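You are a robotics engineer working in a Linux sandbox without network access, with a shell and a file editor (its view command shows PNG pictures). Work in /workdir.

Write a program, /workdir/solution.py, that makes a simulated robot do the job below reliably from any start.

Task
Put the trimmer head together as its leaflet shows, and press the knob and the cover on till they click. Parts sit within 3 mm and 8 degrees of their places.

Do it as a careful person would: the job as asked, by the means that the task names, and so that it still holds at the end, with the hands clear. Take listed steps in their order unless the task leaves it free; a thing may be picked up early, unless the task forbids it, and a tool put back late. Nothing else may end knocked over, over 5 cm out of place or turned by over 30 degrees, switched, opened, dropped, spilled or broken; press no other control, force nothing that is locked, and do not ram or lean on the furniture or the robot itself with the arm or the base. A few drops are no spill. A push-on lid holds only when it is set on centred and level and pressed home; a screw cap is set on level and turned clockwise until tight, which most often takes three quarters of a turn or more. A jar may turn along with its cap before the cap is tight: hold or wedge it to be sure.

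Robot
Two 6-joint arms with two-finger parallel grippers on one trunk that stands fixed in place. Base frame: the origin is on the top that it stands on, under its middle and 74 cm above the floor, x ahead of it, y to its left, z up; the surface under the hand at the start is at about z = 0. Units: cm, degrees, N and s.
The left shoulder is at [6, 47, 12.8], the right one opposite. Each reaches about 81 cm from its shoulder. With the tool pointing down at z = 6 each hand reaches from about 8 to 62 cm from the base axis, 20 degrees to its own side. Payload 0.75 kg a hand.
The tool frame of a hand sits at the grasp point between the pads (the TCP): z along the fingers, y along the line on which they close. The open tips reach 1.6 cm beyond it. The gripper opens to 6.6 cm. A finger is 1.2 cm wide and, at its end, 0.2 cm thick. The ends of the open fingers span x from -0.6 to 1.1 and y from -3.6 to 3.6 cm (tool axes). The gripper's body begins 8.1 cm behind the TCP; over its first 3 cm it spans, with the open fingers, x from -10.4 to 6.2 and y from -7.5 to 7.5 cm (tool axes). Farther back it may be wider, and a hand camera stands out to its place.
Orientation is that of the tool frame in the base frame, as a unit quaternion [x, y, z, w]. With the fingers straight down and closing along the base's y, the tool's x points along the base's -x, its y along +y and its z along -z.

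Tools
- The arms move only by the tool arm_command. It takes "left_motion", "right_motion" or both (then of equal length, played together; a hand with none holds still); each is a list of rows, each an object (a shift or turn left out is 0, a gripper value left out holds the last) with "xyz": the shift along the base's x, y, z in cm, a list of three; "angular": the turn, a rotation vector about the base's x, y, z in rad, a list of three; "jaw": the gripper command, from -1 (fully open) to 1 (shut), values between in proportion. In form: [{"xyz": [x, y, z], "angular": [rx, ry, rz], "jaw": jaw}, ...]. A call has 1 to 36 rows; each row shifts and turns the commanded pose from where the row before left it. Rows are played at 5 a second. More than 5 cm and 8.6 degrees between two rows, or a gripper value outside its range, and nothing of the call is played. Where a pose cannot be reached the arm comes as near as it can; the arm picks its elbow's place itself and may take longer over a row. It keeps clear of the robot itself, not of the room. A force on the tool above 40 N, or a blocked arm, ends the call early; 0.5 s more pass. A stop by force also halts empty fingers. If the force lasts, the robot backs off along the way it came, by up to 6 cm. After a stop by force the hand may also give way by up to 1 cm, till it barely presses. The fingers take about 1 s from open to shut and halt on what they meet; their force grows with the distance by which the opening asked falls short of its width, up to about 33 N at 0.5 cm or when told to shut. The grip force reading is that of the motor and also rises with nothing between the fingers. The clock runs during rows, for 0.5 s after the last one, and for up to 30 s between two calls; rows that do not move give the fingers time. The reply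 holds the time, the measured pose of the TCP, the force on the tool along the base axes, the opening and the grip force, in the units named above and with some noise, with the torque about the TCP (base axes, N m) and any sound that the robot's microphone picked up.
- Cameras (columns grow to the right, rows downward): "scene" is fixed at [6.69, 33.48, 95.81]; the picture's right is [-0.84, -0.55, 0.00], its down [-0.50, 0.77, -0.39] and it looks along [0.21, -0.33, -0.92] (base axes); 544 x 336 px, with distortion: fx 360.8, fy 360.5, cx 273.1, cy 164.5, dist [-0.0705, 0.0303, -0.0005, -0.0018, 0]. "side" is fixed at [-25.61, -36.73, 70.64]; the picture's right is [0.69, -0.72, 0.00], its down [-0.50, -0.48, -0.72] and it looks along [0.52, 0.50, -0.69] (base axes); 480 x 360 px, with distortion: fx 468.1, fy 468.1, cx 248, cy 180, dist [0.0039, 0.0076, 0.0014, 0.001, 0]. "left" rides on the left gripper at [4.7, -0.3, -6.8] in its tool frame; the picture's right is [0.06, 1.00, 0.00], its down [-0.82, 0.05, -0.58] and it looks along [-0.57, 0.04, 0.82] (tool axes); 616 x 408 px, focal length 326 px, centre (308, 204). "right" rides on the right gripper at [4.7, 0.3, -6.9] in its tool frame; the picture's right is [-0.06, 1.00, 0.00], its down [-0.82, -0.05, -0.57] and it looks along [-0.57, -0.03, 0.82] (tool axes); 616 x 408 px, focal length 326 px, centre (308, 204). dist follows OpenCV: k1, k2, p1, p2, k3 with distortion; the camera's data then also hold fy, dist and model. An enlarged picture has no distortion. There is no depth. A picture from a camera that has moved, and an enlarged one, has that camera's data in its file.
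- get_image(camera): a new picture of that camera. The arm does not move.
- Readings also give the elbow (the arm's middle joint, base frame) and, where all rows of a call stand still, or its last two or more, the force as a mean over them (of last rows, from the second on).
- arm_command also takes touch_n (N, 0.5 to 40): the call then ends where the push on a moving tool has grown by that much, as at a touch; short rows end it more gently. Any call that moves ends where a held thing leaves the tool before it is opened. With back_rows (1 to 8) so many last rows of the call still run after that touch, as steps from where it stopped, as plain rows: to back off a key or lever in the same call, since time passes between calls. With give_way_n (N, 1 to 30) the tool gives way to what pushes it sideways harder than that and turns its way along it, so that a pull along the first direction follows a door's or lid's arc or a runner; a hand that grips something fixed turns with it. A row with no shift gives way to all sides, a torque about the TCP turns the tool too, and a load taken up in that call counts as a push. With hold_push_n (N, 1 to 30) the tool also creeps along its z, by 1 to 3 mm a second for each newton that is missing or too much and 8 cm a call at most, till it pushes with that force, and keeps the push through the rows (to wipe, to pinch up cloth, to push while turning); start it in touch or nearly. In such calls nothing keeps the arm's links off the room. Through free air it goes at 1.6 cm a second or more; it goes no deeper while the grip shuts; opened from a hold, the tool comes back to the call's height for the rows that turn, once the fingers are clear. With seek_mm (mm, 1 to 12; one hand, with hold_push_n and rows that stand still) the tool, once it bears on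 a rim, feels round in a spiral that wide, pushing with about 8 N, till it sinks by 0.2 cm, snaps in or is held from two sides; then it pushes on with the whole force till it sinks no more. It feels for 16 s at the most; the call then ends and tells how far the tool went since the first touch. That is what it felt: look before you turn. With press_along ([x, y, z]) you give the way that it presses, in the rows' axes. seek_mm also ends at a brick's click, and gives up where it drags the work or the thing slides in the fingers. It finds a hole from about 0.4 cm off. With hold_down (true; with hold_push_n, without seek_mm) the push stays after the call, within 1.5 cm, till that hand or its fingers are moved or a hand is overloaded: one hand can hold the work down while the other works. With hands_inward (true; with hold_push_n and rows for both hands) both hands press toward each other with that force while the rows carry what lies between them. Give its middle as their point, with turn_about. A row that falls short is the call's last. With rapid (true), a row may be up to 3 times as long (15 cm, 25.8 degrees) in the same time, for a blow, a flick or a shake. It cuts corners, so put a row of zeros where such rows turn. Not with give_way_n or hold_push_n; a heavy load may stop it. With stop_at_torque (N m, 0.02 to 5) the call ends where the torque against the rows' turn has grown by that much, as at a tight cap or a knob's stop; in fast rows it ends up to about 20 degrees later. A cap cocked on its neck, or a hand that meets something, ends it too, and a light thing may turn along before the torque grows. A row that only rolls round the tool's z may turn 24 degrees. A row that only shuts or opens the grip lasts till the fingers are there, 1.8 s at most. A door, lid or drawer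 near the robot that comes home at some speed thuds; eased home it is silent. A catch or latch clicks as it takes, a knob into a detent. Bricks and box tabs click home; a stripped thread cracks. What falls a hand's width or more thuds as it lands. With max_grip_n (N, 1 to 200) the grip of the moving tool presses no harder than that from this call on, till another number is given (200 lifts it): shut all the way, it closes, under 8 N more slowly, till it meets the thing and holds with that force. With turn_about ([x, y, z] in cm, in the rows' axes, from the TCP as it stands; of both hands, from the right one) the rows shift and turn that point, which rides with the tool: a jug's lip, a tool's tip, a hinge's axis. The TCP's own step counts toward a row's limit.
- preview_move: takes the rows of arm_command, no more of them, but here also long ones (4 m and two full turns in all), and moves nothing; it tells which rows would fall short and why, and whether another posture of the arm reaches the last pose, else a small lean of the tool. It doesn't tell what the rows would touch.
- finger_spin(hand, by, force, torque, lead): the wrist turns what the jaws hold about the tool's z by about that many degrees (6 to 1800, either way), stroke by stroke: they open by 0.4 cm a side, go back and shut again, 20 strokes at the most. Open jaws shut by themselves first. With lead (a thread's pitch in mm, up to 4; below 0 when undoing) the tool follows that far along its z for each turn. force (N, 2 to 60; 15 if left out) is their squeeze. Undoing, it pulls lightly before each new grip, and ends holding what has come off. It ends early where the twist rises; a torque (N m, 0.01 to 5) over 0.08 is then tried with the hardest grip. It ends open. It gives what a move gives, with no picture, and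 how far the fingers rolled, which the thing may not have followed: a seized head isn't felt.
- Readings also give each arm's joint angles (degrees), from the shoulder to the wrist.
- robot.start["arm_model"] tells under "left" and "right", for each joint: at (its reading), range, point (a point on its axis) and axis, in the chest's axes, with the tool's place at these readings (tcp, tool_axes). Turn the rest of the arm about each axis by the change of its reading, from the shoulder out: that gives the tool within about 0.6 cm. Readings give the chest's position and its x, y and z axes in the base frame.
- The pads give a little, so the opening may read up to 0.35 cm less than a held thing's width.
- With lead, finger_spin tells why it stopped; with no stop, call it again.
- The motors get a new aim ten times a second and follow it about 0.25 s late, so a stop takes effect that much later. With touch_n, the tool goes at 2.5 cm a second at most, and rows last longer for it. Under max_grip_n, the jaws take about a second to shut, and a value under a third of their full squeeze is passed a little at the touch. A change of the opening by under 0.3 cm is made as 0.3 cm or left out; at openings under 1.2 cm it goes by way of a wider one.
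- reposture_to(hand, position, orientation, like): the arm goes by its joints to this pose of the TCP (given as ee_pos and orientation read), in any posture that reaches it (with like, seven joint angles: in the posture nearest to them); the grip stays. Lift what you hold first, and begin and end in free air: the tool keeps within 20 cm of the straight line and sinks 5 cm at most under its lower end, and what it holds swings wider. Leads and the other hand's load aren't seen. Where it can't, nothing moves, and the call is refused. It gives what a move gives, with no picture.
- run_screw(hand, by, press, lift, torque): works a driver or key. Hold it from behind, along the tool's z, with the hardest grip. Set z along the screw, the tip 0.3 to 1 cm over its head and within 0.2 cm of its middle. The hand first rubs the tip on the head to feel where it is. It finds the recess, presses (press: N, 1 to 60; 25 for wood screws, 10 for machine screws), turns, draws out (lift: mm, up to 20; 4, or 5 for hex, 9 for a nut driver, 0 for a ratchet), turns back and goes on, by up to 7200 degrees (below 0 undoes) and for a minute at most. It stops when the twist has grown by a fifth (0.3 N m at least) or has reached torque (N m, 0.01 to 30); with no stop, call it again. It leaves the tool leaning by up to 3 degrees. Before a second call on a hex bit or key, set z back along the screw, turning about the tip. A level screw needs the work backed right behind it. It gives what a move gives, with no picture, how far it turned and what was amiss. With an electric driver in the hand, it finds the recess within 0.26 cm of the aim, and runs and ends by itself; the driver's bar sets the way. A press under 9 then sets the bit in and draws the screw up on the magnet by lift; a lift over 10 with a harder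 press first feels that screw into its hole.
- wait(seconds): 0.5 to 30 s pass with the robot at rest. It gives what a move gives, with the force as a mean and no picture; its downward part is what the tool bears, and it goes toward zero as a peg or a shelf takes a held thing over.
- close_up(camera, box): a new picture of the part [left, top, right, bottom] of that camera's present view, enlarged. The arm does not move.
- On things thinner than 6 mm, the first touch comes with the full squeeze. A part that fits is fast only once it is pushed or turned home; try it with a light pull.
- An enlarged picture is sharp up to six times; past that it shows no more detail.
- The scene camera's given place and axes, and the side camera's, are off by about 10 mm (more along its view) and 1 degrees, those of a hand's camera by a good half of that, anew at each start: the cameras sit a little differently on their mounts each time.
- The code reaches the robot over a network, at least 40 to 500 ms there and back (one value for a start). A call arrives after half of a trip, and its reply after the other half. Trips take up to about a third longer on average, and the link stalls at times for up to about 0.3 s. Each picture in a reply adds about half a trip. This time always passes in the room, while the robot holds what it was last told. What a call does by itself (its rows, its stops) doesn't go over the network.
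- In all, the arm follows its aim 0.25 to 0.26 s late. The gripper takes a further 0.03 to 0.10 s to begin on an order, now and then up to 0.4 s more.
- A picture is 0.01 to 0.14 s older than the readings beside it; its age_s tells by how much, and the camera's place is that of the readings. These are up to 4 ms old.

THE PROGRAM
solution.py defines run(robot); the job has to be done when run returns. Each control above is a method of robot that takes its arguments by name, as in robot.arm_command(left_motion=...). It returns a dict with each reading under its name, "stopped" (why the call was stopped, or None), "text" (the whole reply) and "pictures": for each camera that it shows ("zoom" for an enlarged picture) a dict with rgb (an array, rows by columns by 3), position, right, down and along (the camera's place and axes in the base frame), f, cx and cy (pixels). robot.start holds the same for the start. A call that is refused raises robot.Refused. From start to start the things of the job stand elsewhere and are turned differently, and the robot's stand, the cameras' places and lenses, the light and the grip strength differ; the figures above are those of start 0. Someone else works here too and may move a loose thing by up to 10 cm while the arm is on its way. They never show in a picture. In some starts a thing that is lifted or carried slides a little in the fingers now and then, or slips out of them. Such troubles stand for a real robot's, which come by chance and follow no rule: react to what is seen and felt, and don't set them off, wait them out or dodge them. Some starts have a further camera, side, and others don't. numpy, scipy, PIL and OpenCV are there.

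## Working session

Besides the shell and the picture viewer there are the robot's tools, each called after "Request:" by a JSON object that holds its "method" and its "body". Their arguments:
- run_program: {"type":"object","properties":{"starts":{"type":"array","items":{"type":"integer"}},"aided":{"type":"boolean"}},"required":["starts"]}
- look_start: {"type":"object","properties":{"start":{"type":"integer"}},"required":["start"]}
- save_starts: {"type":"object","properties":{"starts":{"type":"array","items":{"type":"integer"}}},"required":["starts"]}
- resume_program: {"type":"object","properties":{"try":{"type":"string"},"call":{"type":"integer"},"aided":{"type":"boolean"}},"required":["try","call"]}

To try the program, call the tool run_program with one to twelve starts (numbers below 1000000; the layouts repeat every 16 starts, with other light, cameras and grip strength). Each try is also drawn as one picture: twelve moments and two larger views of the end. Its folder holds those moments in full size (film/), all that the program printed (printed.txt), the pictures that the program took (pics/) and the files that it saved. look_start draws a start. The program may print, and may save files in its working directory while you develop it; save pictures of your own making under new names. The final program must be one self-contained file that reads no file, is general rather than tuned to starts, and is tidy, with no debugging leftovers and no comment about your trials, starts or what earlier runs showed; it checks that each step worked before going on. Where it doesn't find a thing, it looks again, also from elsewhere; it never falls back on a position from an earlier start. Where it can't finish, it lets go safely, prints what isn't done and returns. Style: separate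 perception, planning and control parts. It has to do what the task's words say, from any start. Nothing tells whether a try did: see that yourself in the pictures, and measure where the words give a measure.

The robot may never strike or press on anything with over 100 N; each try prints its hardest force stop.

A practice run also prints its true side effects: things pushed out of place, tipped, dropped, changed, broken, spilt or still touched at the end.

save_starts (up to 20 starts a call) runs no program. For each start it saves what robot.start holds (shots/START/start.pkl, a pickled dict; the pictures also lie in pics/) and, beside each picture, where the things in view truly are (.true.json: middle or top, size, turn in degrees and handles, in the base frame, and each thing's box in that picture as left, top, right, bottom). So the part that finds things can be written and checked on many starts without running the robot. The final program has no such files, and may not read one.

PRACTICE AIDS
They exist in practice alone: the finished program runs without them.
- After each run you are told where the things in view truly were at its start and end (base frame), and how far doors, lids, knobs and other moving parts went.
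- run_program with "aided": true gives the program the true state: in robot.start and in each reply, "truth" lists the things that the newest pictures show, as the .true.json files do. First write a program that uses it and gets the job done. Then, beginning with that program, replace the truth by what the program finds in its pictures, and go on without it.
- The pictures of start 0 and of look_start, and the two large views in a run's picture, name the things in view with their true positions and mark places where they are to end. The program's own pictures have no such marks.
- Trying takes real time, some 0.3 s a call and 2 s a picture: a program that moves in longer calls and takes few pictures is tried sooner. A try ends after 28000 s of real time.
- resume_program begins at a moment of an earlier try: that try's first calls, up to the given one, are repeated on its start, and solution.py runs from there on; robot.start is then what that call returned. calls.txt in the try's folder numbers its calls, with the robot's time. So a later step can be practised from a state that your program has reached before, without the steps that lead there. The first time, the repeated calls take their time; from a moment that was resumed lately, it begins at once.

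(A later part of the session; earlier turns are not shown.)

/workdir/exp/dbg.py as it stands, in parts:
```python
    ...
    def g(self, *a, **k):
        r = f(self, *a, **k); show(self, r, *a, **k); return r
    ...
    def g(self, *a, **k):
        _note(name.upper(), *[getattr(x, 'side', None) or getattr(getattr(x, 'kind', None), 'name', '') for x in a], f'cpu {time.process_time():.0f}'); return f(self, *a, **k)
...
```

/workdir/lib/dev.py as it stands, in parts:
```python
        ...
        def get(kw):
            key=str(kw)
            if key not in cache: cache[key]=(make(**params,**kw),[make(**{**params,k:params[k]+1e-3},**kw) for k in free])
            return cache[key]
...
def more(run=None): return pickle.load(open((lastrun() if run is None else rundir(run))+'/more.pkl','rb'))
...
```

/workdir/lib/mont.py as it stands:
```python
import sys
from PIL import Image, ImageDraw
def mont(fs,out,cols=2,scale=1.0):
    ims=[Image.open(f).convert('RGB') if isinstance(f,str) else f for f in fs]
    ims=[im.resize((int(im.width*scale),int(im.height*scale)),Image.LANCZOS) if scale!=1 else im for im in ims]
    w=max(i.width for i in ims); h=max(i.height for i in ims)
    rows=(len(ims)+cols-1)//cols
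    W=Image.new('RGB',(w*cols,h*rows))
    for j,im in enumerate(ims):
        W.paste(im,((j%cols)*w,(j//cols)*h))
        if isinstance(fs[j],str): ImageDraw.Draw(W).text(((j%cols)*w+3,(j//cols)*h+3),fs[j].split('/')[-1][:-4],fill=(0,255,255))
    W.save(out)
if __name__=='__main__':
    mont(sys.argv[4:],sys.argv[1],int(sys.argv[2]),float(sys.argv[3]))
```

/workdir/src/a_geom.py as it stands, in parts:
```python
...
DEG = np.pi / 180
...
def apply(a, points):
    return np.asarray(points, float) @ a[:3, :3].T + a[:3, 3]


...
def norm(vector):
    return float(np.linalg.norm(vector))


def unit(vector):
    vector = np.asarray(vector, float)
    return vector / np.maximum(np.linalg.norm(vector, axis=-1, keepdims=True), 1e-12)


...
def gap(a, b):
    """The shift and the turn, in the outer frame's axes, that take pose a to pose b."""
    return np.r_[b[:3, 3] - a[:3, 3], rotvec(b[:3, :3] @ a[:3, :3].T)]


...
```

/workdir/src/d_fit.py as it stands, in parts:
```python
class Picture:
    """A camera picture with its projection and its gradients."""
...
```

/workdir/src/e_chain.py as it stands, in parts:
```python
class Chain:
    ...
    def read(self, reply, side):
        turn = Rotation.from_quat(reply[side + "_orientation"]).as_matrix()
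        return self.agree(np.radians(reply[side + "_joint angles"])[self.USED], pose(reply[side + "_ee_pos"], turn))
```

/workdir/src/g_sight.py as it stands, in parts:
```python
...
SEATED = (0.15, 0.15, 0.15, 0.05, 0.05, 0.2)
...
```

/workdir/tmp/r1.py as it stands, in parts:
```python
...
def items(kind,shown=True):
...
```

```bash
cd /workdir && cat exp/log.py; cat show.py; cat lib/stat.py; cat lib/dev.py | head -80; ls runs | tail -15; tail -30 runs/030_start26/notes.txt; cat runs/030_start26/printed.txt | tail -10; free -m
```

```text
import pickle
np.set_printoptions(precision=2, suppress=True, linewidth=170)
class Logged:
    def __init__(s, robot):
        s._r = robot; s.start = robot.start; s.Refused = robot.Refused; s.tag = ''
        s.log = [dict(name='start', kw={}, r={k: v for k, v in robot.start.items() if k != 'pictures'}, pics=robot.start.get('pictures'), tag='')]
    def __getattr__(s, name):
        f = getattr(s._r, name)
        def call(**kw):
            r = f(**kw)
            s.log.append(dict(name=name, kw=kw, r={k: v for k, v in r.items() if k != 'pictures'}, pics=r.get('pictures') if name == 'get_image' and len(s.log) < 120 else None, tag=s.tag))
            return r
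        return call
    def save(s, **more):
        pickle.dump(s.log, open('log.pkl', 'wb'))
        if more: pickle.dump(more, open('more.pkl', 'wb'))
import sys
exec(open('/workdir/lib/dev.py').read())
run=sys.argv[1]; run=int(run) if run.isdigit() else run
K=more(run)['keep']; idx=[int(a) for a in sys.argv[2:] if a.lstrip('-').isdigit()]
kept([K[i] for i in idx],min(3,len(idx)),scale=1.0 if len(idx)<=6 else 0.7,marks='raw' not in sys.argv)
import sys,re,glob
for d in sorted(glob.glob('/workdir/runs/'+sys.argv[1]+'*')):
    L=open(d+'/notes.txt').read().split('\n'); kind=None; out=[]; t0=0
    for i,l in enumerate(L):
        m=re.match(r'\[(\d+)\] (TAKE|FIT|PUSH_HOME|PUT|SETBACK) (\w+) ?(\w*)',l)
        if not m: continue
        c=int(m.group(1))
        if m.group(2)=='TAKE': kind=m.group(4); tk=c
        if m.group(2)=='FIT': t0=c
        if m.group(2)=='PUT': out.append(f'{kind[:3]}:put')
        if m.group(2)=='SETBACK': out.append('!'+str(c))
        if m.group(2)=='PUSH_HOME':
            zs=lambda ls:[float(re.search(r'part \[(.*?)\]',x).group(1).split()[2]) for x in ls if 'part [' in x]
            j=i+1
            while 'part [' in L[j]: j+=1
            seat=dict(eyelet=2,hub=.4,spring=1.81,spool=.95,knob=3.56,cover=3)[kind]
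            out.append(f"{kind[:3]} {t0-tk}+{c-t0} {zs(L[:i])[-1]-seat:+.2f}"+(f"({j-i-2})" if kind in('knob','cover') else ''))
    print(d.split('_start')[1],' | '.join(out))
import sys,glob,pickle,json,os
sys.path.insert(0,'/workdir/lib')
from PIL import Image, ImageDraw
from mont import mont
for f in sorted(glob.glob('/workdir/src/*.py')):
    exec(compile(open(f).read(),f,'exec'))
np.set_printoptions(precision=3,suppress=True,linewidth=170)
def overlay(pic,items,label='',crop=None,scale=1):
    im=Image.fromarray(pic.rgb)
    if scale!=1: im=im.resize((im.width*scale,im.height*scale),Image.BICUBIC)
    d=ImageDraw.Draw(im)
    for shape,place,screens in items:
        o=Outline(pic,shape,place,screens,spacing=5/scale)
        if not len(o): continue
        o.search(5); m,t=o.misses(place,1.2)
        for (u,v),w in zip((o.pixels+.5)*scale-.5,t):
            d.point([(round(u),round(v)),(round(u)+1,round(v))],fill=(0,255,0) if w>0.4 else (255,0,255))
    if crop is not None: im=im.crop([c*scale for c in crop]); d=ImageDraw.Draw(im)
    d.text((3,14),label,fill=(0,255,255))
    return im
def lastrun(): return sorted(glob.glob('/workdir/runs/*'))[-1]
def rundir(n): return glob.glob(f'/workdir/runs/{n:03d}_*')[0] if isinstance(n,int) else '/workdir/runs/'+n
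def views(n):
    """groups of pictures taken from one spot in an experiment log"""
    L=pickle.load(open(rundir(n)+'/log.pkl','rb')); out=[]; st=None; cur=None; truth=None
    for e in L:
        if 'left_ee_pos' in e['r']: st=e['r']; cur=None
        if e['name'] in('get_image','close_up'):
            cam=e['kw']['camera']; p=Picture(list(e['pics'].values())[0])
            if cur is None or cur['cam']!=cam:
                cur=dict(cam=cam,pics=[],st=st,tag=e.get('tag',''),start=L[0]['r'],truth=e['r'].get('truth')); out.append(cur)
            cur['pics'].append(p)
    return out
def bundle(make,params,items,free,rounds=(3,2,1.2,1.0,1.0),verbose=True):
    """items: dicts with pics, place, screens. Fits shape parameters and the poses."""
    params=dict(params); free=list(free); p0=np.array([params[k] for k in free])
    for sigma in rounds:
        cache={}
        def get(kw):
            key=str(kw)
            if key not in cache: cache[key]=(make(**params,**kw),[make(**{**params,k:params[k]+1e-3},**kw) for k in free])
            return cache[key]
        outs=[]
        for it in items:
            os_=[]
            for p in it['pics']:
                shape,shapes=get(getattr(p,'kw',{}))
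                eye=inv(it['place'])[:3,3]; s0=shape.segments(eye); ds=[(s.segments(eye)-s0)/1e-3 for s in shapes]
                o=Outline(p,shape,it['place'],it.get('screens'),spacing=3)
                if not len(o): continue
                o.search(3*sigma+2); o.base=o.points.copy()
                o.D=np.stack([d[o.index,0]*(1-o.share)+d[o.index,1]*o.share for d in ds],-1); os_.append(o)
            outs.append(os_)
        x=np.zeros(len(free)); n=len(free)
        for _ in range(12):
            N=n+6*len(items); H=np.eye(N)*1e-1; g=np.zeros(N); H[:n,:n]+=np.eye(n)*30; g[:n]+=30*(p0-np.array([params[k] for k in free])-x)
            for i,(it,os_) in enumerate(zip(items,outs)):
                idx=np.r_[np.arange(n),n+6*i+np.arange(6)]
                if 'spread' in it:
                    S=np.diag(1/np.array(it['spread'])**2); H[np.ix_(idx[n:],idx[n:])]+=S; g[idx[n:]]+=S@untwist(inv(it['place'])@it['prior'])
                for o in os_:
                    o.points=o.base+o.D@x
                    m,t=o.misses(it['place'],sigma); J=o.jacobian(it['place'])
                    J=np.column_stack([np.einsum('ij,ijk->ik',J[:,:3],o.D),J])
                    H[np.ix_(idx,idx)]+=(J.T*t)@J; g[idx]+=(J.T*t)@m
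            d=np.linalg.solve(H,g)*1.3; x+=d[:n]
            for i,it in enumerate(items): it['place']=it['place']@twist(d[n+6*i:n+6*i+6])
        for k,v in zip(free,x): params[k]+=v
    sd=np.sqrt(np.diag(np.linalg.inv(H)))[:n]
    for it,os_ in zip(items,outs):
        it['share']=np.concatenate([o.misses(it['place'],1.2)[1] for o in os_]).mean() if os_ else 0
    if verbose:
        print('  '.join(f'{k}={params[k]:.3f}({s*1000:.0f})' for k,s in zip(free,sd))); print('shares',np.round([it['share'] for it in items],2))
    return params
def plot(series,xl=None,yl=None,size=(380,280),title='',lines=False):
    im=Image.new('RGB',size,'white'); d=ImageDraw.Draw(im); X=np.concatenate([np.ravel(s[0]) for s in series]); Y=np.concatenate([np.ravel(s[1]) for s in series])
    xl=xl or (X.min(),X.max()+1e-9); yl=yl or (Y.min(),Y.max()+1e-9)
    f=lambda x,y:(30+(x-xl[0])/(xl[1]-xl[0])*(size[0]-40),size[1]-20-(y-yl[0])/(yl[1]-yl[0])*(size[1]-35))
    def ticks(l):
        s=10**np.floor(np.log10((l[1]-l[0])/4)); s*=[k for k in(1,2,5,10) if (l[1]-l[0])/(s*k)<=9][0]; return np.arange(np.ceil(l[0]/s)*s,l[1],s)
029_start3
029_start5
029_start9
030_start16
030_start17
030_start20
030_start22
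030_start23
030_start24
030_start26
030_start27
030_start29
030_start30
030_start31
030_start5
[360]   find#120 r cover HELD 0.77 n417 at [34.55  4.12  7.73] yaw -78.3 d [-0.07  0.06 -0.  ] [ 0.1 -0.1  0.1]
[360]   find#121 r cover HELD 0.77 n417 at [34.55  4.12  7.73] yaw -78.3 d [-0.07  0.06 -0.  ] [ 0.1 -0.1  0.1]
[360]   find#122 r housing TRAC 0.85 n88 at [28.87 10.32  0.02] yaw 101.9 d [ 0.01 -0.08  0.02] [0.  0.  0.1]
[361]     r 7r tip [28.91 10.36  9.47] w5.32 [-4.0, -14.3, -1.7]  part [28.83 10.34  7.78] t0.2 y-78.3 
[362]     r 6r tip [28.91 10.25  7.29] w5.32 [-4.3, -12.5, -2.5]  part [28.83 10.2   5.6 ] t0.8 y-78.2 
[363]     r 3r tip [28.99 10.45  7.63] w5.32 [1.6, 6.7, -2.4]  part [28.92 10.43  5.94] t0.1 y-78.3 
[364]   find#123 r cover HELD 0.78 n422 at [29.01 10.4   5.96] yaw -77.9 d [ 0. -0.  0.] [-0.4  0.4  0.5]
[364]   find#124 r cover HELD 0.78 n422 at [29.01 10.4   5.96] yaw -77.9 d [ 0. -0.  0.] [-0.4  0.4  0.5]
[365]   find#125 r housing TRAC 0.87 n104 at [28.81 10.32 -0.  ] yaw 101.8 d [-0.05 -0.09 -0.  ] [-0.   0.1 -0.1]
[366]     r 5r tip [28.9  10.38  7.12] w5.32 [4.2, 11.6, -1.6]  part [28.85 10.37  5.43] t0.2 y-78.1 
[367]     r 6r tip [28.98 10.33  6.62] w5.32 [-4.7, -14.2, -2.5]  part [28.92 10.31  4.93] t0.3 y-78.1 
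[368]     r 7r tip [28.97 10.42  6.27] w5.32 [2.1, 8.6, 0.6]  part [28.91 10.41  4.58] t0.0 y-78.0 
[369]     r 7r tip [28.95 10.29  5.69] w5.32 [0.1, 0.4, -1.0]  part [28.9  10.27  4.  ] t0.2 y-78.5 
[370]     r 7r tip [28.92 10.42  5.18] w5.32 [-0.2, 0.1, 0.0]  part [28.86 10.4   3.49] t0.3 y-78.1 
[371]     r 7r tip [29.04 10.4   4.84] w5.32 [1.8, 6.0, 1.1]  part [29.   10.39  3.15] t0.3 y-78.1 
[372]   find#126 r cover HELD 0.79 n283 at [29.02 10.32  3.11] yaw -78.3 d [-0.03 -0.03 -0.01] [-0.6  0.8 -0.1]
[372]   find#127 r cover HELD 0.79 n282 at [29.02 10.32  3.11] yaw -78.3 d [-0.03 -0.03 -0.01] [-0.6  0.8 -0.1]
[372]   find#128 r housing TRAC 0.71 n95 at [29.01 10.3  -0.01] yaw 103.1 d [ 0.15 -0.1  -0.01] [-0.   0.   1.3]
[372] PUSH_HOME right  cpu 97
[373]     r 6r tip [29.01 10.49  4.81] w5.28 [3.9, 11.0, 0.8]  part [28.93 10.45  3.12] t0.8 y-78.1 
[374]     r 4r tip [28.99 10.45  4.78] w5.28 [4.0, 10.7, 12.1]  part [28.91 10.43  3.09] t0.5 y-77.9 
[375]     r 4r tip [28.82 10.29  4.73] w5.28 [1.1, -4.2, 12.6]  part [28.72 10.26  3.04] t1.6 y-78.4 
[376]     r 4r tip [28.8  10.25  4.67] w5.28 [5.5, 9.5, 21.1]  part [28.68 10.23  2.98] t2.3 y-78.7 
[377]     r 4r tip [28.71 10.18  4.55] w5.3 [2.0, -0.8, 24.2]  part [28.55 10.16  2.86] t3.3 y-79.1 ['heard: snap']
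[378]     r 4r tip [28.88 10.43  4.64] w5.28 [2.7, 9.3, -0.9]  part [28.81 10.4   2.95] t0.3 y-78.0 
[378] LET_GO right cpu 97
[379]     r 6r tip [29.11 10.45  4.7 ] w6.6 [4.3, 11.1, 0.5]  
[380]     r 6r tip [29.2  10.55  7.24] w6.6 [-1.3, -3.7, -4.2]  
[380] SITS right cover cpu 97
[381]     r 13r tip [26.65  7.98 13.04] w6.6 [0.9, 4.6, -2.3]  
               total        used        free      shared  buff/cache   available
Mem:            3984         378        2869          13         979        3605
Swap:              0           0           0
```

```bash
cd /workdir && grep -n "SITS" -A 14 runs/030_start23/notes.txt | tail -60; grep -n "RUMMAGE" -A 10 runs/030_start23/notes.txt | head -60
```

```text
297-[274]   find#112 l spring SEAT 0.71 n686 at [36.14 24.1   1.38] yaw -120.2 d [ 0.01 -0.09 -0.43] [-3.7 -3.1  1.4]
298-[274] TAKE left spool   cpu 73
299-[275]     l 10r tip [22.14 40.27 12.36] w6.58 [2.6, 0.6, 0.6]  
300-[277]   find#113 l spool TRAC 0.76 n289 at [21.86 40.12  0.01] yaw 0.0 d [-0.05 -0.02  0.01] [-0.  0.  0.]
301-[278]     l 7r tip [21.79 40.11  5.25] w5.38 [-0.3, 0.3, 1.9]  
302-[280]   find#114 l spool TRAC 0.77 n335 at [21.88 40.14  0.01] yaw 0.0 d [0.02 0.02 0.01] [-0.   0.1  0. ]
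303-[281]     l 7r tip [21.95 40.12  2.86] w5.38 [1.5, 0.2, 2.7]  
304-[283]   find#115 l spool TRAC 0.80 n358 at [21.91 40.14  0.02] yaw 0.0 d [ 0.03 -0.    0.02] [ 0.   0.1 -0. ]
305-[284]     l 6r tip [21.83 40.23  2.75] w3.3 [1.5, -0.3, 1.2]  
306-[286]   find#116 l spool TRAC 0.80 n340 at [21.78 40.19  0.  ] yaw 0.0 d [-0.13  0.05  0.  ] [0.  0.1 0. ]
307-[287]     l 5r tip [21.75 40.21  4.23] w3.3 [1.4, -1.1, -4.2]  part [21.71 40.16  1.48] t0.2 y0.3 
308-[287] FIT left  cpu 75
--
339:[310] SITS left spool cpu 79
340-[311]     l 6r tip [35.07 25.13 13.2 ] w6.6 [-1.2, 0.0, -5.0]  
341-[313]   find#126 l housing TRAC 0.71 n927 at [36.13 24.07 -0.05] yaw -46.6 d [ 0.05 -0.15 -0.05] [  -0.5    0.6 -179.9]
342-[314]   find#127 l spool SEAT 0.79 n532 at [36.   24.2   0.73] yaw 163.4 d [-0.14  0.12 -0.22] [0.3 0.7 0. ]
343-[314] TAKE left knob   cpu 92
344-[315]     l 11r tip [32.51  2.62 10.94] w6.6 [-5.5, 9.1, -1.6]  
345-[317]   find#128 l knob TRAC 0.83 n300 at [32.55  2.73  0.06] yaw -0.0 d [-0.01  0.08  0.06] [-0. -0. -0.]
346-[318]     l 7r tip [32.59  2.69  3.87] w6.6 [-1.0, 1.8, 1.3]  
347-[320]   find#129 l knob TRAC 0.82 n353 at [32.61  2.72 -0.03] yaw -0.0 d [ 0.06 -0.01 -0.03] [-0.1 -0.1  0. ]
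348-[321]     l 8r tip [32.66  2.7   0.92] w6.6 [-0.8, 2.7, 1.9]  
349-[323]   find#130 l knob TRAC 0.83 n397 at [32.58  2.69 -0.03] yaw -0.0 d [-0.03 -0.03 -0.03] [-0.1 -0.1  0. ]
350-[324]     l 6r tip [32.61  2.6   0.83] w4.28 [2.4, -4.6, 5.3]  
351-[326]   find#131 l knob TRAC 0.82 n385 at [32.5   2.63 -0.04] yaw -0.0 d [-0.08 -0.06 -0.04] [-0.1 -0.1 -0. ]
352-[327]     l 5r tip [32.61  2.52  2.16] w4.28 [0.8, -2.0, -5.0]  part [32.5   2.56  1.33] t0.1 y0.0 
353-[327] FIT left  cpu 93
--
393:[362] SITS left knob cpu 98
394-[363]     l 5r tip [35.14 25.06 13.19] w6.6 [0.3, -1.1, -2.7]  
395-[365]   find#141 l housing TRAC 0.81 n890 at [36.02 24.19  0.04] yaw 133.4 d [-0.12  0.06  0.04] [   0.5   -0.5 -179.9]
396-[366]   find#142 l knob SEAT 0.80 n368 at [35.86 24.31  3.46] yaw -166.6 d [-0.16  0.12 -0.1 ] [0. 0. 0.]
397-[366] OVERVIEW cpu 108
398-[367]     l 14r tip [27.66 47.1  26.34] w6.6 [-0.6, -1.4, -5.6]  
399-[369] TAKE right cover   cpu 110
400-[370]     r 14r tip [ 29.37 -21.39  10.98] w6.6 [-0.1, -1.4, 0.3]  
401-[372]   find#143 r cover PROP 0.85 n365 at [ 29.25 -22.31   0.1 ] yaw -77.8 d [0.01 0.1  0.03] [0.1 0.1 0.2]
402-[373]     r 7r tip [ 29.18 -22.18   4.05] w6.6 [-0.4, -1.6, 1.2]  
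403-[374]   find#144 r cover PROP 0.85 n404 at [ 29.18 -22.31   0.16] yaw -77.4 d [-0.07 -0.01  0.06] [-0.1 -0.1  0.3]
404-[375]     r 7r tip [ 29.19 -22.17   1.63] w6.6 [2.3, 3.9, 1.3]  
405-[376]   find#145 r cover PROP 0.85 n483 at [ 29.2  -22.34   0.16] yaw -77.4 d [ 0.02 -0.02 -0.  ] [-0.  -0.1  0. ]
406-[377]     r 6r tip [ 29.14 -22.2    1.61] w5.33 [1.1, 1.0, 2.6]  
407-[378]   find#146 r cover PROP 0.85 n476 at [ 29.2  -22.35   0.16] yaw -77.6 d [ 0.   -0.02 -0.  ] [-0.  -0.  -0.2]
--
464:[424] SITS left cover cpu 121
465-[425]     l 5r tip [35.1  24.97 13.24] w6.55 [-0.3, -0.8, -4.0]  
466-[427]   find#163 l housing TRAC 0.82 n539 at [36.06 24.09 -0.02] yaw -47.9 d [ 0.01 -0.12 -0.02] [  0.1   0.2 179.3]
467-[428]   find#164 l cover SEAT 0.84 n430 at [35.85 24.19  2.73] yaw 132.1 d [-0.21  0.1  -0.27] [0.3 0.5 0. ]
468-[429]     l 4r tip [35.99 24.16  9.33] w6.55 [2.4, -0.4, 3.9]  
469-[431]   find#165 l housing TRAC 0.79 n526 at [36.09 24.05  0.04] yaw 132.4 d [ 0.03 -0.03  0.04] [   0.    -0.2 -179.7]
470-[432]   find#166 l cover SEAT 0.81 n435 at [36.27 23.96  3.22] yaw -47.6 d [ 0.18 -0.09  0.22] [-0.2 -0.1  0. ]
471-[432] SETBACK the cover is not in its seat
472-[432] RECOVER cpu 147
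473-[433]     l 6r tip [35.81 24.23  9.13] w6.55 [-0.8, 1.5, 0.3]  
474-[434]     r 6r tip [ 27.68 -47.15  26.73] w6.6 [0.5, 0.1, -0.4]  
475-[434] RUMMAGE cover cpu 147
476-[435]     l 4r tip [35.11 24.8  13.13] w6.55 [1.6, -1.7, -2.8]  
477-[437]   find#167 l housing TRAC 0.31 n908 at [36.02 24.1   0.15] yaw 132.8 d [-0.07  0.04  0.15] [-0.2 -0.1  0.4]
478-[438]   find#168 l cover PROP 0.82 n372 at [36.02 24.09  2.96] yaw 132.3 d [-0.07  0.03 -0.04] [ 0.2  0.3 -0.2]
475:[434] RUMMAGE cover cpu 147
476-[435]     l 4r tip [35.11 24.8  13.13] w6.55 [1.6, -1.7, -2.8]  
477-[437]   find#167 l housing TRAC 0.31 n908 at [36.02 24.1   0.15] yaw 132.8 d [-0.07  0.04  0.15] [-0.2 -0.1  0.4]
478-[438]   find#168 l cover PROP 0.82 n372 at [36.02 24.09  2.96] yaw 132.3 d [-0.07  0.03 -0.04] [ 0.2  0.3 -0.2]
479-[439]     l 4r tip [33.91 25.98 18.29] w6.55 [1.4, -2.8, -2.1]  
480-[440] SCAN left cpu 152
481-[440] OVERVIEW cpu 152
482-[441]     l 13r tip [27.57 47.13 26.44] w6.55 [1.0, 0.6, 0.6]  
483-[444]     r 19r tip [26.75 -3.14 18.76] w6.6 [-4.9, -11.9, -5.0]  
484-[445] SCAN right cpu 153
485-[446]     r 11r tip [ 27.77 -24.45  18.95] w6.6 [4.8, 5.0, 2.3]  
--
507:[467] RUMMAGE cover cpu 156
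508-[468]     r 6r tip [ 27.7  -46.97  26.24] w6.6 [-3.3, 1.0, -4.6]  
509-[469]     l 12r tip [35.09 24.94 13.34] w6.55 [-4.3, 3.8, 0.1]  
510-[471]   find#169 l housing TRAC 0.31 n944 at [36.02 24.09  0.13] yaw 132.0 d [-0.06  0.04  0.13] [-0.2 -0.  -0.4]
511-[472]   find#170 l cover PROP 0.82 n376 at [36.04 24.09  2.98] yaw -47.8 d [-0.05  0.03 -0.02] [  0.4  -0.2 179.8]
512-[473]     l 3r tip [34.96 25.   13.37] w6.55 [6.8, -5.5, 1.6]  
513-[474] SCAN left cpu 161
514-[474] OVERVIEW cpu 161
515-[475]     l 14r tip [27.83 47.05 26.41] w6.55 [0.0, -1.3, -3.6]  
516-[478]     r 20r tip [27.22 -1.88 14.08] w6.6 [-3.7, -11.4, -3.2]  
517-[479] SCAN right cpu 162
```

```bash
cd /workdir && ls -la --time-style=full-iso runs/030_start26 | head -20; tail -5 runs/030_start26/calls.txt; ls -la --time-style=full-iso runs/030_start26/pics | tail -3; ls -la --time-style=full-iso runs/030_start2[347]/notes.txt; ls -la runs/030_start23; du -sh runs; df -h /workdir | tail -1
```

```text
total 1644
drwxr-xr-x  4 agent agent    4096 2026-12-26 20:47:13.798630495 +0000 .
drwxr-xr-x 65 agent agent    4096 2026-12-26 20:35:41.910661567 +0000 ..
-rw-r--r--  1 agent agent    8615 1970-01-01 00:00:00.000000000 +0000 calls.txt
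drwxr-xr-x  2 agent agent    4096 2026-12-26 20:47:09.586630684 +0000 film
-rw-r--r--  1 agent agent 1501741 1970-01-01 00:00:00.000000000 +0000 film.png
-rw-r--r--  1 agent agent   34927 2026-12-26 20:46:46.798631708 +0000 notes.txt
drwxr-xr-x  2 agent agent   12288 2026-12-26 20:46:47.512621887 +0000 pics
-rw-r--r--  1 agent agent       0 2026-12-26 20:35:21.630202147 +0000 printed.txt
-rw-r--r--  1 agent agent   98437 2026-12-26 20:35:21.336631358 +0000 solution.py
378 633.5 s arm_command
379 635.4 s arm_command
380 639.7 s arm_command
381 639.8 s get_image
382 640.1 s close_up
-rw-r--r-- 1 agent agent 303611 1970-01-01 00:00:00.000000000 +0000 424_right.png
-rw-r--r-- 1 agent agent    194 1970-01-01 00:00:00.000000000 +0000 425_zoom.json
-rw-r--r-- 1 agent agent 272871 1970-01-01 00:00:00.000000000 +0000 425_zoom.png
-rw-r--r-- 1 agent agent 44217 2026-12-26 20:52:40.396236970 +0000 runs/030_start23/notes.txt
-rw-r--r-- 1 agent agent 45188 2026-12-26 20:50:00.554623006 +0000 runs/030_start24/notes.txt
-rw-r--r-- 1 agent agent 40746 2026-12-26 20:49:31.902624293 +0000 runs/030_start27/notes.txt
total 135892
drwxr-xr-x  4 agent agent      4096 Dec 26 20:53 .
drwxr-xr-x 65 agent agent      4096 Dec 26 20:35 ..
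-rw-r--r--  1 agent agent     11434 Jan  1  1970 calls.txt
drwxr-xr-x  2 agent agent      4096 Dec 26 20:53 film
-rw-r--r--  1 agent agent   1538670 Jan  1  1970 film.png
-rw-r--r--  1 agent agent  30512096 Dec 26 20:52 log.pkl
-rw-r--r--  1 agent agent 106896694 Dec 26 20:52 more.pkl
-rw-r--r--  1 agent agent     44217 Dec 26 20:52 notes.txt
drwxr-xr-x  2 agent agent     20480 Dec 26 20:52 pics
-rw-r--r--  1 agent agent       270 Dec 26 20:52 printed.txt
-rw-r--r--  1 agent agent     98437 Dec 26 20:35 solution.py
8.8G	runs
/dev/vda        252G   11G   71G  13% /
```

```bash
cd /workdir && sed -n 80,140p lib/dev.py; cat lib/static.py; cat lib/ed.py; cat lib/moves.py
```

```text
        s=10**np.floor(np.log10((l[1]-l[0])/4)); s*=[k for k in(1,2,5,10) if (l[1]-l[0])/(s*k)<=9][0]; return np.arange(np.ceil(l[0]/s)*s,l[1],s)
    for t in ticks(xl): d.line([f(t,yl[0]),f(t,yl[1])],fill=(120,)*3 if abs(t)<1e-9 else (220,)*3); d.text((f(t,yl[0])[0]-8,size[1]-16),'%.3g'%round(t,6),fill='black')
    for t in ticks(yl): d.line([f(xl[0],t),f(xl[1],t)],fill=(120,)*3 if abs(t)<1e-9 else (220,)*3); d.text((1,f(0,t)[1]-5),'%.3g'%round(t,6),fill='black')
    for s,c in zip(series,['red','green','blue','orange','purple','black','cyan']*9):
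        P=[f(x,y) for x,y in zip(np.ravel(s[0]),np.ravel(s[1]))]
        if lines: d.line(P,fill=c)
        for u,v in P: d.ellipse([u-1,v-1,u+1,v+1],fill=c)
    d.text((40,1),title,fill='black'); return im
def sheet(ims,cols,path='/workdir/tmp/m.png'):
    w=max(i.width for i in ims); h=max(i.height for i in ims); out=Image.new('RGB',(w*cols,h*-(-len(ims)//cols)))
    for k,i in enumerate(ims): out.paste(i,(k%cols*w,k//cols*h))
    out.save(path)
KINDS={k.name:k for k in(HOUSING,EYELET,HUB,SPRING,SPOOL,KNOB,COVER)}
def aspic(rgb,f,c): return Picture(dict(rgb=rgb,f=f,cx=c[0],cy=c[1],position=np.zeros(3),right=[1,0,0],down=[0,1,0],along=[0,0,1]))
def more(run=None): return pickle.load(open((lastrun() if run is None else rundir(run))+'/more.pkl','rb'))
def kept(K,cols=3,path='/workdir/tmp/m.png',scale=1.0,marks=True):
    ims=[overlay(Picture(k['pic']),[(KINDS[k['kind']].shape,k['place'],k['screens'])] if marks else [],f"{k['tag']} {k['kind']} {k['share']:.2f}") for k in K]
    sheet([i.resize((int(i.width*scale),int(i.height*scale)),Image.LANCZOS) for i in ims],cols,path)
def shape_from(k):
    if k.get('shape') is None: return KINDS[k['kind']].shape
    s=Shape(); vars(s).update(k['shape']); return s
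def kept(K,cols=3,path='/workdir/tmp/m.png',scale=1.0,marks=True):
    ims=[overlay(Picture(k['pic']),[(shape_from(k),k['place'],k['screens'])] if marks else [],f"{k['tag']} {k['kind']} {k['share']:.2f}") for k in K]
    sheet([i.resize((int(i.width*scale),int(i.height*scale)),Image.LANCZOS) for i in ims],cols,path)
exec(open('/workdir/lib/dev.py').read())
class Dummy:
    def __init__(s, start): s.start=start
def setup(n, zeros=None):
    start=pickle.load(open(f'/workdir/shots/{n}/start.pkl','rb'))
    scout=Scout(Dummy(start))
    if zeros is not None:
        for a,z in zip(scout.arms,zeros): a.calibration.set(np.r_[np.radians(z),np.zeros(12)])
    truth={}
    for f in glob.glob(f'/workdir/shots/{n}/pics/*.true.json'):
        t=json.load(open(f))
        for th in (t if isinstance(t,list) else t.get('things',[])): truth[th['name']]=th
    return scout,truth
def things(n):
    out=[]
    for f in sorted(glob.glob(f'/workdir/shots/{n}/pics/*.true.json')):
        for t in json.load(open(f))['things']:
            if not any(t['name']==o['name'] and norm(np.subtract(t['centre'],o['centre']))<0.5 for o in out): out.append(t)
    return out
def laid(n,zeros=None):
    scout,_=setup(n,zeros); b=scout.bench
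    for t in things(n):
        name=t['name'].split()[-1]; c=t['centre']
        if name=='leaflet':
            yaw=(t['yaw']+90)*DEG; b.leaflet=upright(c[0],c[1],0,yaw)@pose((-9.65,0,0)); continue
        p=[p for p in b.parts if p.kind.name==name and p.rest is None]
        if p and t['size'][2]<5: p[0].lies(upright(c[0],c[1],0,t['yaw']*DEG))
    pic=Picture(scout.robot.start['pictures']['scene'])
    return scout
import os
os.chdir('/workdir')
def sub(path, old, new, count=1):
    path='src/'+path if not '/' in path else path
    s=open(path).read(); assert old in s, (path, old[:70]); open(path,'w').write(s.replace(old,new,count))
def between(path, a, b, new):
    path='src/'+path if not '/' in path else path
    s=open(path).read(); i=s.index(a); j=s.index(b,i) if b else len(s); open(path,'w').write(s[:i]+new+s[j:])
import sys,pickle,glob,numpy as np
np.set_printoptions(precision=1,suppress=True,linewidth=200)
for d in sorted(glob.glob('/workdir/runs/'+sys.argv[1]+'*')):
    try: L=pickle.load(open(d+'/log.pkl','rb'))
    except Exception as e: print(d,e); continue
    print('==',d.split('/')[-1]); last={}; st=L[0]['r']
    for i,e in enumerate(L):
        r=e['r']
        if 'left_ee_pos' in r: st=r
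        T=r.get('truth')
        if not T: continue
        if len(sys.argv)>2 and i<2: print(T)
        for t in T:
            nm=t['name']; p=np.array(t['centre'])
            olds=last.setdefault(nm,[])
            if olds and min(np.linalg.norm(p-o) for o in olds)>0.8:
                near=min(np.linalg.norm(p-np.array(st[s+'_ee_pos'])) for s in('left','right'))
                if near>3.5: print(' ',i,'t',st['clock'],nm,olds[-1],'->',p,'L',np.array(st['left_ee_pos']),'R',np.array(st['right_ee_pos']))
            if not olds or min(np.linalg.norm(p-o) for o in olds)>0.3: olds.append(p)
```

```bash
cd /workdir && cat > tmp/sits.py <<'EOF'
exec(open('/workdir/lib/dev.py').read())
for d in sorted(glob.glob('runs/030_*'))+sorted(glob.glob('runs/029_*')):
    if not os.path.exists(d+'/more.pkl'): continue
    K=pickle.load(open(d+'/more.pkl','rb'))['keep']; out=[]
    for i,k in enumerate(K):
        if tuple(k['spread'])==SEATED:
            found=k['eye']@k['place']; g=k['guesses'][0]; g=g if g[2,3]<10 else k['eye']@g
            off=gap(g,found); ray=unit(g[:3,3]-k['eye'][:3,3])
            out.append(f"{k['kind'][:3]} {K[i-1]['share']:.2f} {k['share']:.2f} l{norm(np.cross(off[:3],ray)):.2f} d{off[:3]@ray:+.2f} t{norm(off[3:5])/DEG:.0f}")
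    print(d[5:],' | '.join(out))
EOF
python3 tmp/sits.py; python3 show.py 030_start23 163 164 165 166 168 141
```

```text
030_start16 eye 0.84 0.79 l0.05 d+0.21 t1 | eye 0.83 0.69 l0.16 d+0.12 t4 | hub 0.80 0.76 l0.07 d-0.09 t0 | spr 0.80 0.71 l0.07 d+0.18 t2 | spo 0.75 0.76 l0.14 d-0.12 t0 | kno 0.79 0.78 l0.21 d+0.18 t0 | cov 0.82 0.84 l0.08 d+0.00 t0
030_start17 eye 0.83 0.81 l0.02 d+0.22 t0 | eye 0.83 0.81 l0.05 d+0.21 t0 | hub 0.79 0.74 l0.04 d+0.02 t0 | spr 0.83 0.76 l0.12 d+0.12 t1 | spo 0.83 0.79 l0.18 d+0.37 t0 | kno 0.81 0.78 l0.09 d+0.13 t0 | cov 0.79 0.79 l0.10 d+0.08 t0
030_start20 eye 0.82 0.77 l0.03 d+0.15 t0 | eye 0.84 0.82 l0.02 d+0.14 t0 | hub 0.79 0.80 l0.11 d+0.14 t0 | spr 0.83 0.73 l0.25 d+0.27 t4 | spo 0.79 0.81 l0.16 d+0.27 t0 | kno 0.84 0.78 l0.17 d+0.15 t0 | cov 0.81 0.82 l0.26 d+0.28 t1 | cov 0.79 0.79 l0.16 d-0.19 t0
030_start22 eye 0.85 0.81 l0.09 d+0.08 t1 | eye 0.84 0.79 l0.06 d+0.07 t1 | hub 0.83 0.82 l0.06 d+0.06 t0 | spr 0.83 0.79 l0.06 d-0.00 t0 | spo 0.77 0.81 l0.16 d+0.16 t0 | kno 0.83 0.82 l0.25 d+0.08 t0 | cov 0.83 0.82 l0.20 d+0.22 t0
030_start23 eye 0.84 0.83 l0.04 d-0.01 t0 | eye 0.84 0.89 l0.04 d+0.00 t0 | hub 0.82 0.81 l0.10 d+0.06 t0 | spr 0.82 0.71 l0.08 d+0.43 t5 | spo 0.71 0.79 l0.23 d+0.17 t1 | kno 0.81 0.80 l0.22 d+0.04 t0 | cov 0.82 0.84 l0.30 d+0.20 t1 | cov 0.79 0.81 l0.26 d-0.16 t0
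030_start24 eye 0.84 0.79 l0.05 d+0.02 t0 | eye 0.82 0.83 l0.04 d+0.03 t1 | hub 0.80 0.80 l0.04 d-0.03 t0 | spr 0.81 0.77 l0.09 d+0.16 t1 | spo 0.77 0.77 l0.21 d+0.20 t0 | kno 0.80 0.80 l0.13 d-0.07 t0 | cov 0.82 0.84 l0.11 d-0.01 t0
030_start27 eye 0.84 0.81 l0.14 d+0.05 t0 | eye 0.84 0.67 l0.07 d+0.07 t2 | hub 0.83 0.82 l0.08 d+0.09 t0 | spr 0.80 0.71 l0.11 d-0.20 t2 | spo 0.75 0.77 l0.06 d+0.12 t0 | kno 0.78 0.78 l0.18 d-0.03 t0 | cov 0.78 0.79 l0.13 d+0.14 t0
030_start29 eye 0.81 0.82 l0.11 d+0.23 t1 | eye 0.80 0.80 l0.15 d+0.14 t0 | hub 0.79 0.79 l0.11 d+0.08 t0 | spr 0.80 0.75 l0.10 d-0.05 t0 | spo 0.77 0.78 l0.11 d+0.16 t0 | kno 0.77 0.78 l0.25 d+0.04 t0 | cov 0.81 0.82 l0.15 d-0.01 t0
030_start30 eye 0.83 0.69 l0.15 d+0.14 t4 | eye 0.82 0.80 l0.02 d+0.20 t0 | hub 0.82 0.82 l0.11 d-0.09 t0 | spr 0.81 0.70 l0.18 d-0.04 t4 | spo 0.75 0.77 l0.09 d-0.02 t0 | kno 0.79 0.80 l0.19 d+0.12 t0 | cov 0.80 0.81 l0.20 d+0.26 t0
030_start31 eye 0.84 0.80 l0.07 d+0.06 t0 | eye 0.83 0.82 l0.06 d+0.07 t0 | hub 0.80 0.77 l0.10 d+0.05 t0 | spr 0.80 0.69 l0.10 d+0.25 t3 | spo 0.74 0.73 l0.18 d-0.07 t0 | kno 0.79 0.76 l0.23 d+0.09 t0 | cov 0.80 0.83 l0.29 d+0.26 t0 | cov 0.77 0.78 l0.20 d-0.18 t0
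030_start5 eye 0.85 0.79 l0.03 d+0.08 t1 | eye 0.85 0.87 l0.11 d+0.05 t3 | hub 0.83 0.82 l0.03 d-0.01 t0 | spr 0.83 0.71 l0.07 d+0.35 t4 | spo 0.80 0.79 l0.17 d+0.25 t0 | kno 0.83 0.79 l0.23 d+0.16 t0 | cov 0.83 0.84 l0.30 d+0.26 t1 | cov 0.81 0.82 l0.11 d-0.11 t0
029_start12 eye 0.84 0.77 l0.02 d+0.05 t0 | eye 0.83 0.79 l0.06 d+0.11 t2 | hub 0.82 0.82 l0.10 d+0.08 t0 | spr 0.82 0.71 l0.12 d+0.15 t5 | spo 0.81 0.79 l0.18 d+0.21 t0 | kno 0.80 0.75 l0.15 d+0.08 t0 | cov 0.80 0.82 l0.11 d+0.20 t0
029_start15 eye 0.80 0.80 l0.04 d+0.08 t0 | eye 0.80 0.82 l0.07 d+0.24 t1 | hub 0.78 0.77 l0.09 d+0.05 t0 | spr 0.79 0.69 l0.11 d+0.04 t4 | spo 0.78 0.77 l0.19 d-0.02 t0 | kno 0.77 0.81 l0.15 d+0.14 t0 | cov 0.79 0.81 l0.13 d+0.05 t0
029_start2 eye 0.82 0.82 l0.05 d+0.03 t0 | eye 0.81 0.81 l0.05 d-0.02 t2 | hub 0.79 0.80 l0.03 d-0.01 t0 | spr 0.81 0.68 l0.05 d+0.40 t2 | spo 0.73 0.77 l0.30 d+0.06 t0 | spo 0.76 0.77 l0.04 d-0.11 t0 | kno 0.77 0.80 l0.20 d+0.12 t0 | cov 0.80 0.80 l0.12 d+0.02 t0
029_start3 eye 0.84 0.82 l0.04 d+0.07 t1 | eye 0.81 0.81 l0.24 d+0.18 t0 | eye 0.83 0.85 l0.06 d+0.05 t0 | hub 0.80 0.79 l0.01 d+0.08 t0 | spr 0.81 0.67 l0.05 d-0.26 t3 | spo 0.81 0.80 l0.18 d+0.28 t1 | kno 0.80 0.79 l0.23 d+0.15 t0 | cov 0.81 0.85 l0.25 d+0.26 t0
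029_start5 eye 0.85 0.83 l0.05 d+0.12 t2 | eye 0.85 0.76 l0.04 d+0.09 t1 | hub 0.83 0.82 l0.07 d+0.01 t0 | spr 0.83 0.77 l0.10 d+0.24 t1
029_start9 eye 0.81 0.81 l0.05 d+0.08 t1 | eye 0.82 0.78 l0.03 d+0.09 t1 | hub 0.79 0.80 l0.12 d+0.14 t0 | spr 0.80 0.74 l0.21 d-0.01 t3 | spo 0.81 0.78 l0.11 d-0.03 t0 | kno 0.80 0.74 l0.13 d+0.09 t1 | cov 0.82 0.84 l0.18 d+0.20 t1
```

View /workdir/tmp/m.png

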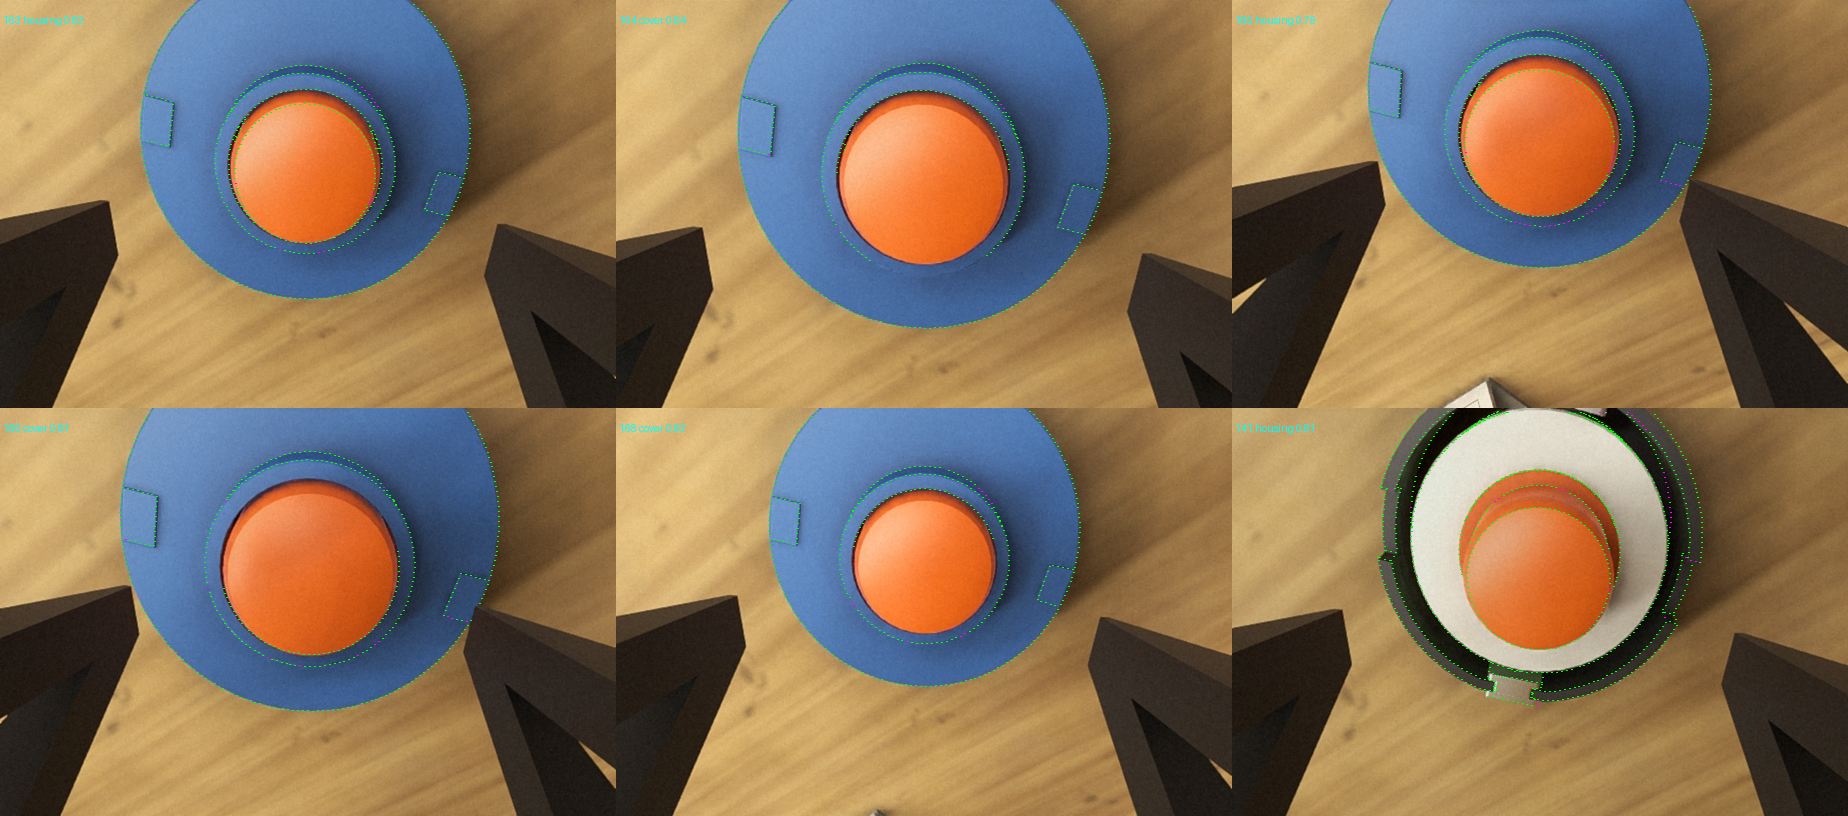

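```bash
cd /workdir && cat > tmp/s2.py <<'EOF'
exec(open('/workdir/lib/dev.py').read())
K=more('030_start23')['keep']
for a,b,z in ((163,164,3.0),(165,166,3.0),(141,142,3.56),(126,127,.95)):
    for i,h in ((a,z),(b,0)):
        k=K[i]; p=Picture(k['pic']); print(i,k['kind'],'eye',k['eye'][:3,3],'cam',apply(k['place'],(0,0,h)),'dir',apply(k['place'],(0,0,h))[:2]/apply(k['place'],(0,0,h))[2],'f',p.focal,p.centre, 'base',apply(k['eye']@k['place'],(0,0,h)))
EOF
python3 tmp/s2.py; sed -n 424,433p runs/030_start23/calls.txt; python3 - <<'EOF'
import pickle,numpy as np
L=pickle.load(open('/workdir/runs/030_start23/log.pkl','rb'))
for e in L[423:432]: print(e['name'],{k:v for k,v in e['kw'].items() if 'motion' not in k},e['r'].get('left_ee_pos'),e['r'].get('clock'),e['r']['text'][:150].replace('\n',' '))
EOF
ls runs/030_start23/pics | tail -70 | head -40
```

```text
163 housing eye [31.764 27.456 22.186] cam [-0.515 -6.763 18.778] dir [-0.027 -0.36 ] f [554.2 554.2] [321.1 346.3] base [36.057 24.09   2.98 ]
164 cover eye [31.764 27.456 22.186] cam [-0.549 -7.097 18.851] dir [-0.029 -0.376] f [627.4 627.4] [326.7 392.1] base [35.849 24.19   2.726]
165 housing eye [32.603 26.599 18.271] cam [-0.285 -5.387 14.88 ] dir [-0.019 -0.362] f [445.3 445.3] [316.4 278.1] base [36.085 24.061  3.041]
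166 cover eye [32.603 26.599 18.271] cam [-0.266 -5.113 14.85 ] dir [-0.018 -0.344] f [490.8 490.8] [318.8 306.6] base [36.265 23.963  3.225]
141 housing eye [31.806 27.489 22.146] cam [-0.569 -6.471 18.174] dir [-0.031 -0.356] f [556.5 556.5] [324.6 347.8] base [36.002 24.205  3.596]
142 knob eye [31.806 27.489 22.146] cam [-0.564 -6.696 18.185] dir [-0.031 -0.368] f [1079.6 1079.6] [343.9 562.8] base [35.86  24.308  3.456]
126 housing eye [31.71  27.517 22.157] cam [-0.635 -7.737 20.574] dir [-0.031 -0.376] f [558.8 558.8] [323.8 349.2] base [36.14  24.067  0.896]
127 spool eye [31.71  27.517 22.157] cam [-0.607 -7.988 20.601] dir [-0.029 -0.388] f [755.7 755.7] [334.2 465.5] base [35.997 24.195  0.729]
424 901.9 s arm_command
425 902.4 s get_image
426 903.1 s close_up
427 915.9 s close_up
428 918.4 s arm_command
429 918.9 s get_image
430 919.5 s close_up
431 932.6 s close_up
432 935.4 s arm_command
433 937.6 s arm_command
arm_command {} [36.26, 23.32, 8.42] 899.7 clock: 899.7 left_ee_pos: [36.26, 23.32, 8.42] left_orientation: [0.419, 0.908, -0.007, 0.011] left_contact_force: [-1.2, 1.7, -4.1] left_ft_torque: [
arm_command {} [35.25, 24.27, 14.79] 901.9 clock: 901.9 left_ee_pos: [35.25, 24.27, 14.79] left_orientation: [0.287, 0.958, -0.008, 0.002] left_contact_force: [-0.3, -0.8, -4.0] left_ft_torque:
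get_image {'camera': 'left'} None None taken
close_up {'camera': 'left', 'box': [119, 0, 481, 240]} None None 1.70 times; it has an f, cx and cy of its own
close_up {'camera': 'left', 'box': [138, 0, 458, 212]} None None 1.92 times; it has an f, cx and cy of its own
arm_command {} [36.13, 23.47, 10.88] 918.4 clock: 918.4 left_ee_pos: [36.13, 23.47, 10.88] left_orientation: [0.286, 0.958, -0.007, 0.003] left_contact_force: [2.4, -0.4, 3.9] left_ft_torque: [
get_image {'camera': 'left'} None None taken
close_up {'camera': 'left', 'box': [76, 0, 527, 298]} None None 1.37 times; it has an f, cx and cy of its own
close_up {'camera': 'left', 'box': [96, 0, 505, 271]} None None 1.51 times; it has an f, cx and cy of its own
474_zoom.json
474_zoom.png
477_left.json
477_left.png
478_zoom.json
478_zoom.png
479_zoom.json
479_zoom.png
483_left.json
483_left.png
484_zoom.json
484_zoom.png
485_zoom.json
485_zoom.png
487_left.json
487_left.png
489_scene.json
489_scene.png
490_side.json
490_side.png
492_right.json
492_right.png
494_right.json
494_right.png
497_left.json
497_left.png
500_right.json
500_right.png
502_right.json
502_right.png
506_left.json
506_left.png
509_right.json
509_right.png
512_left.json
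512_left.png
515_right.json
515_right.png
518_left.json
518_left.png
```

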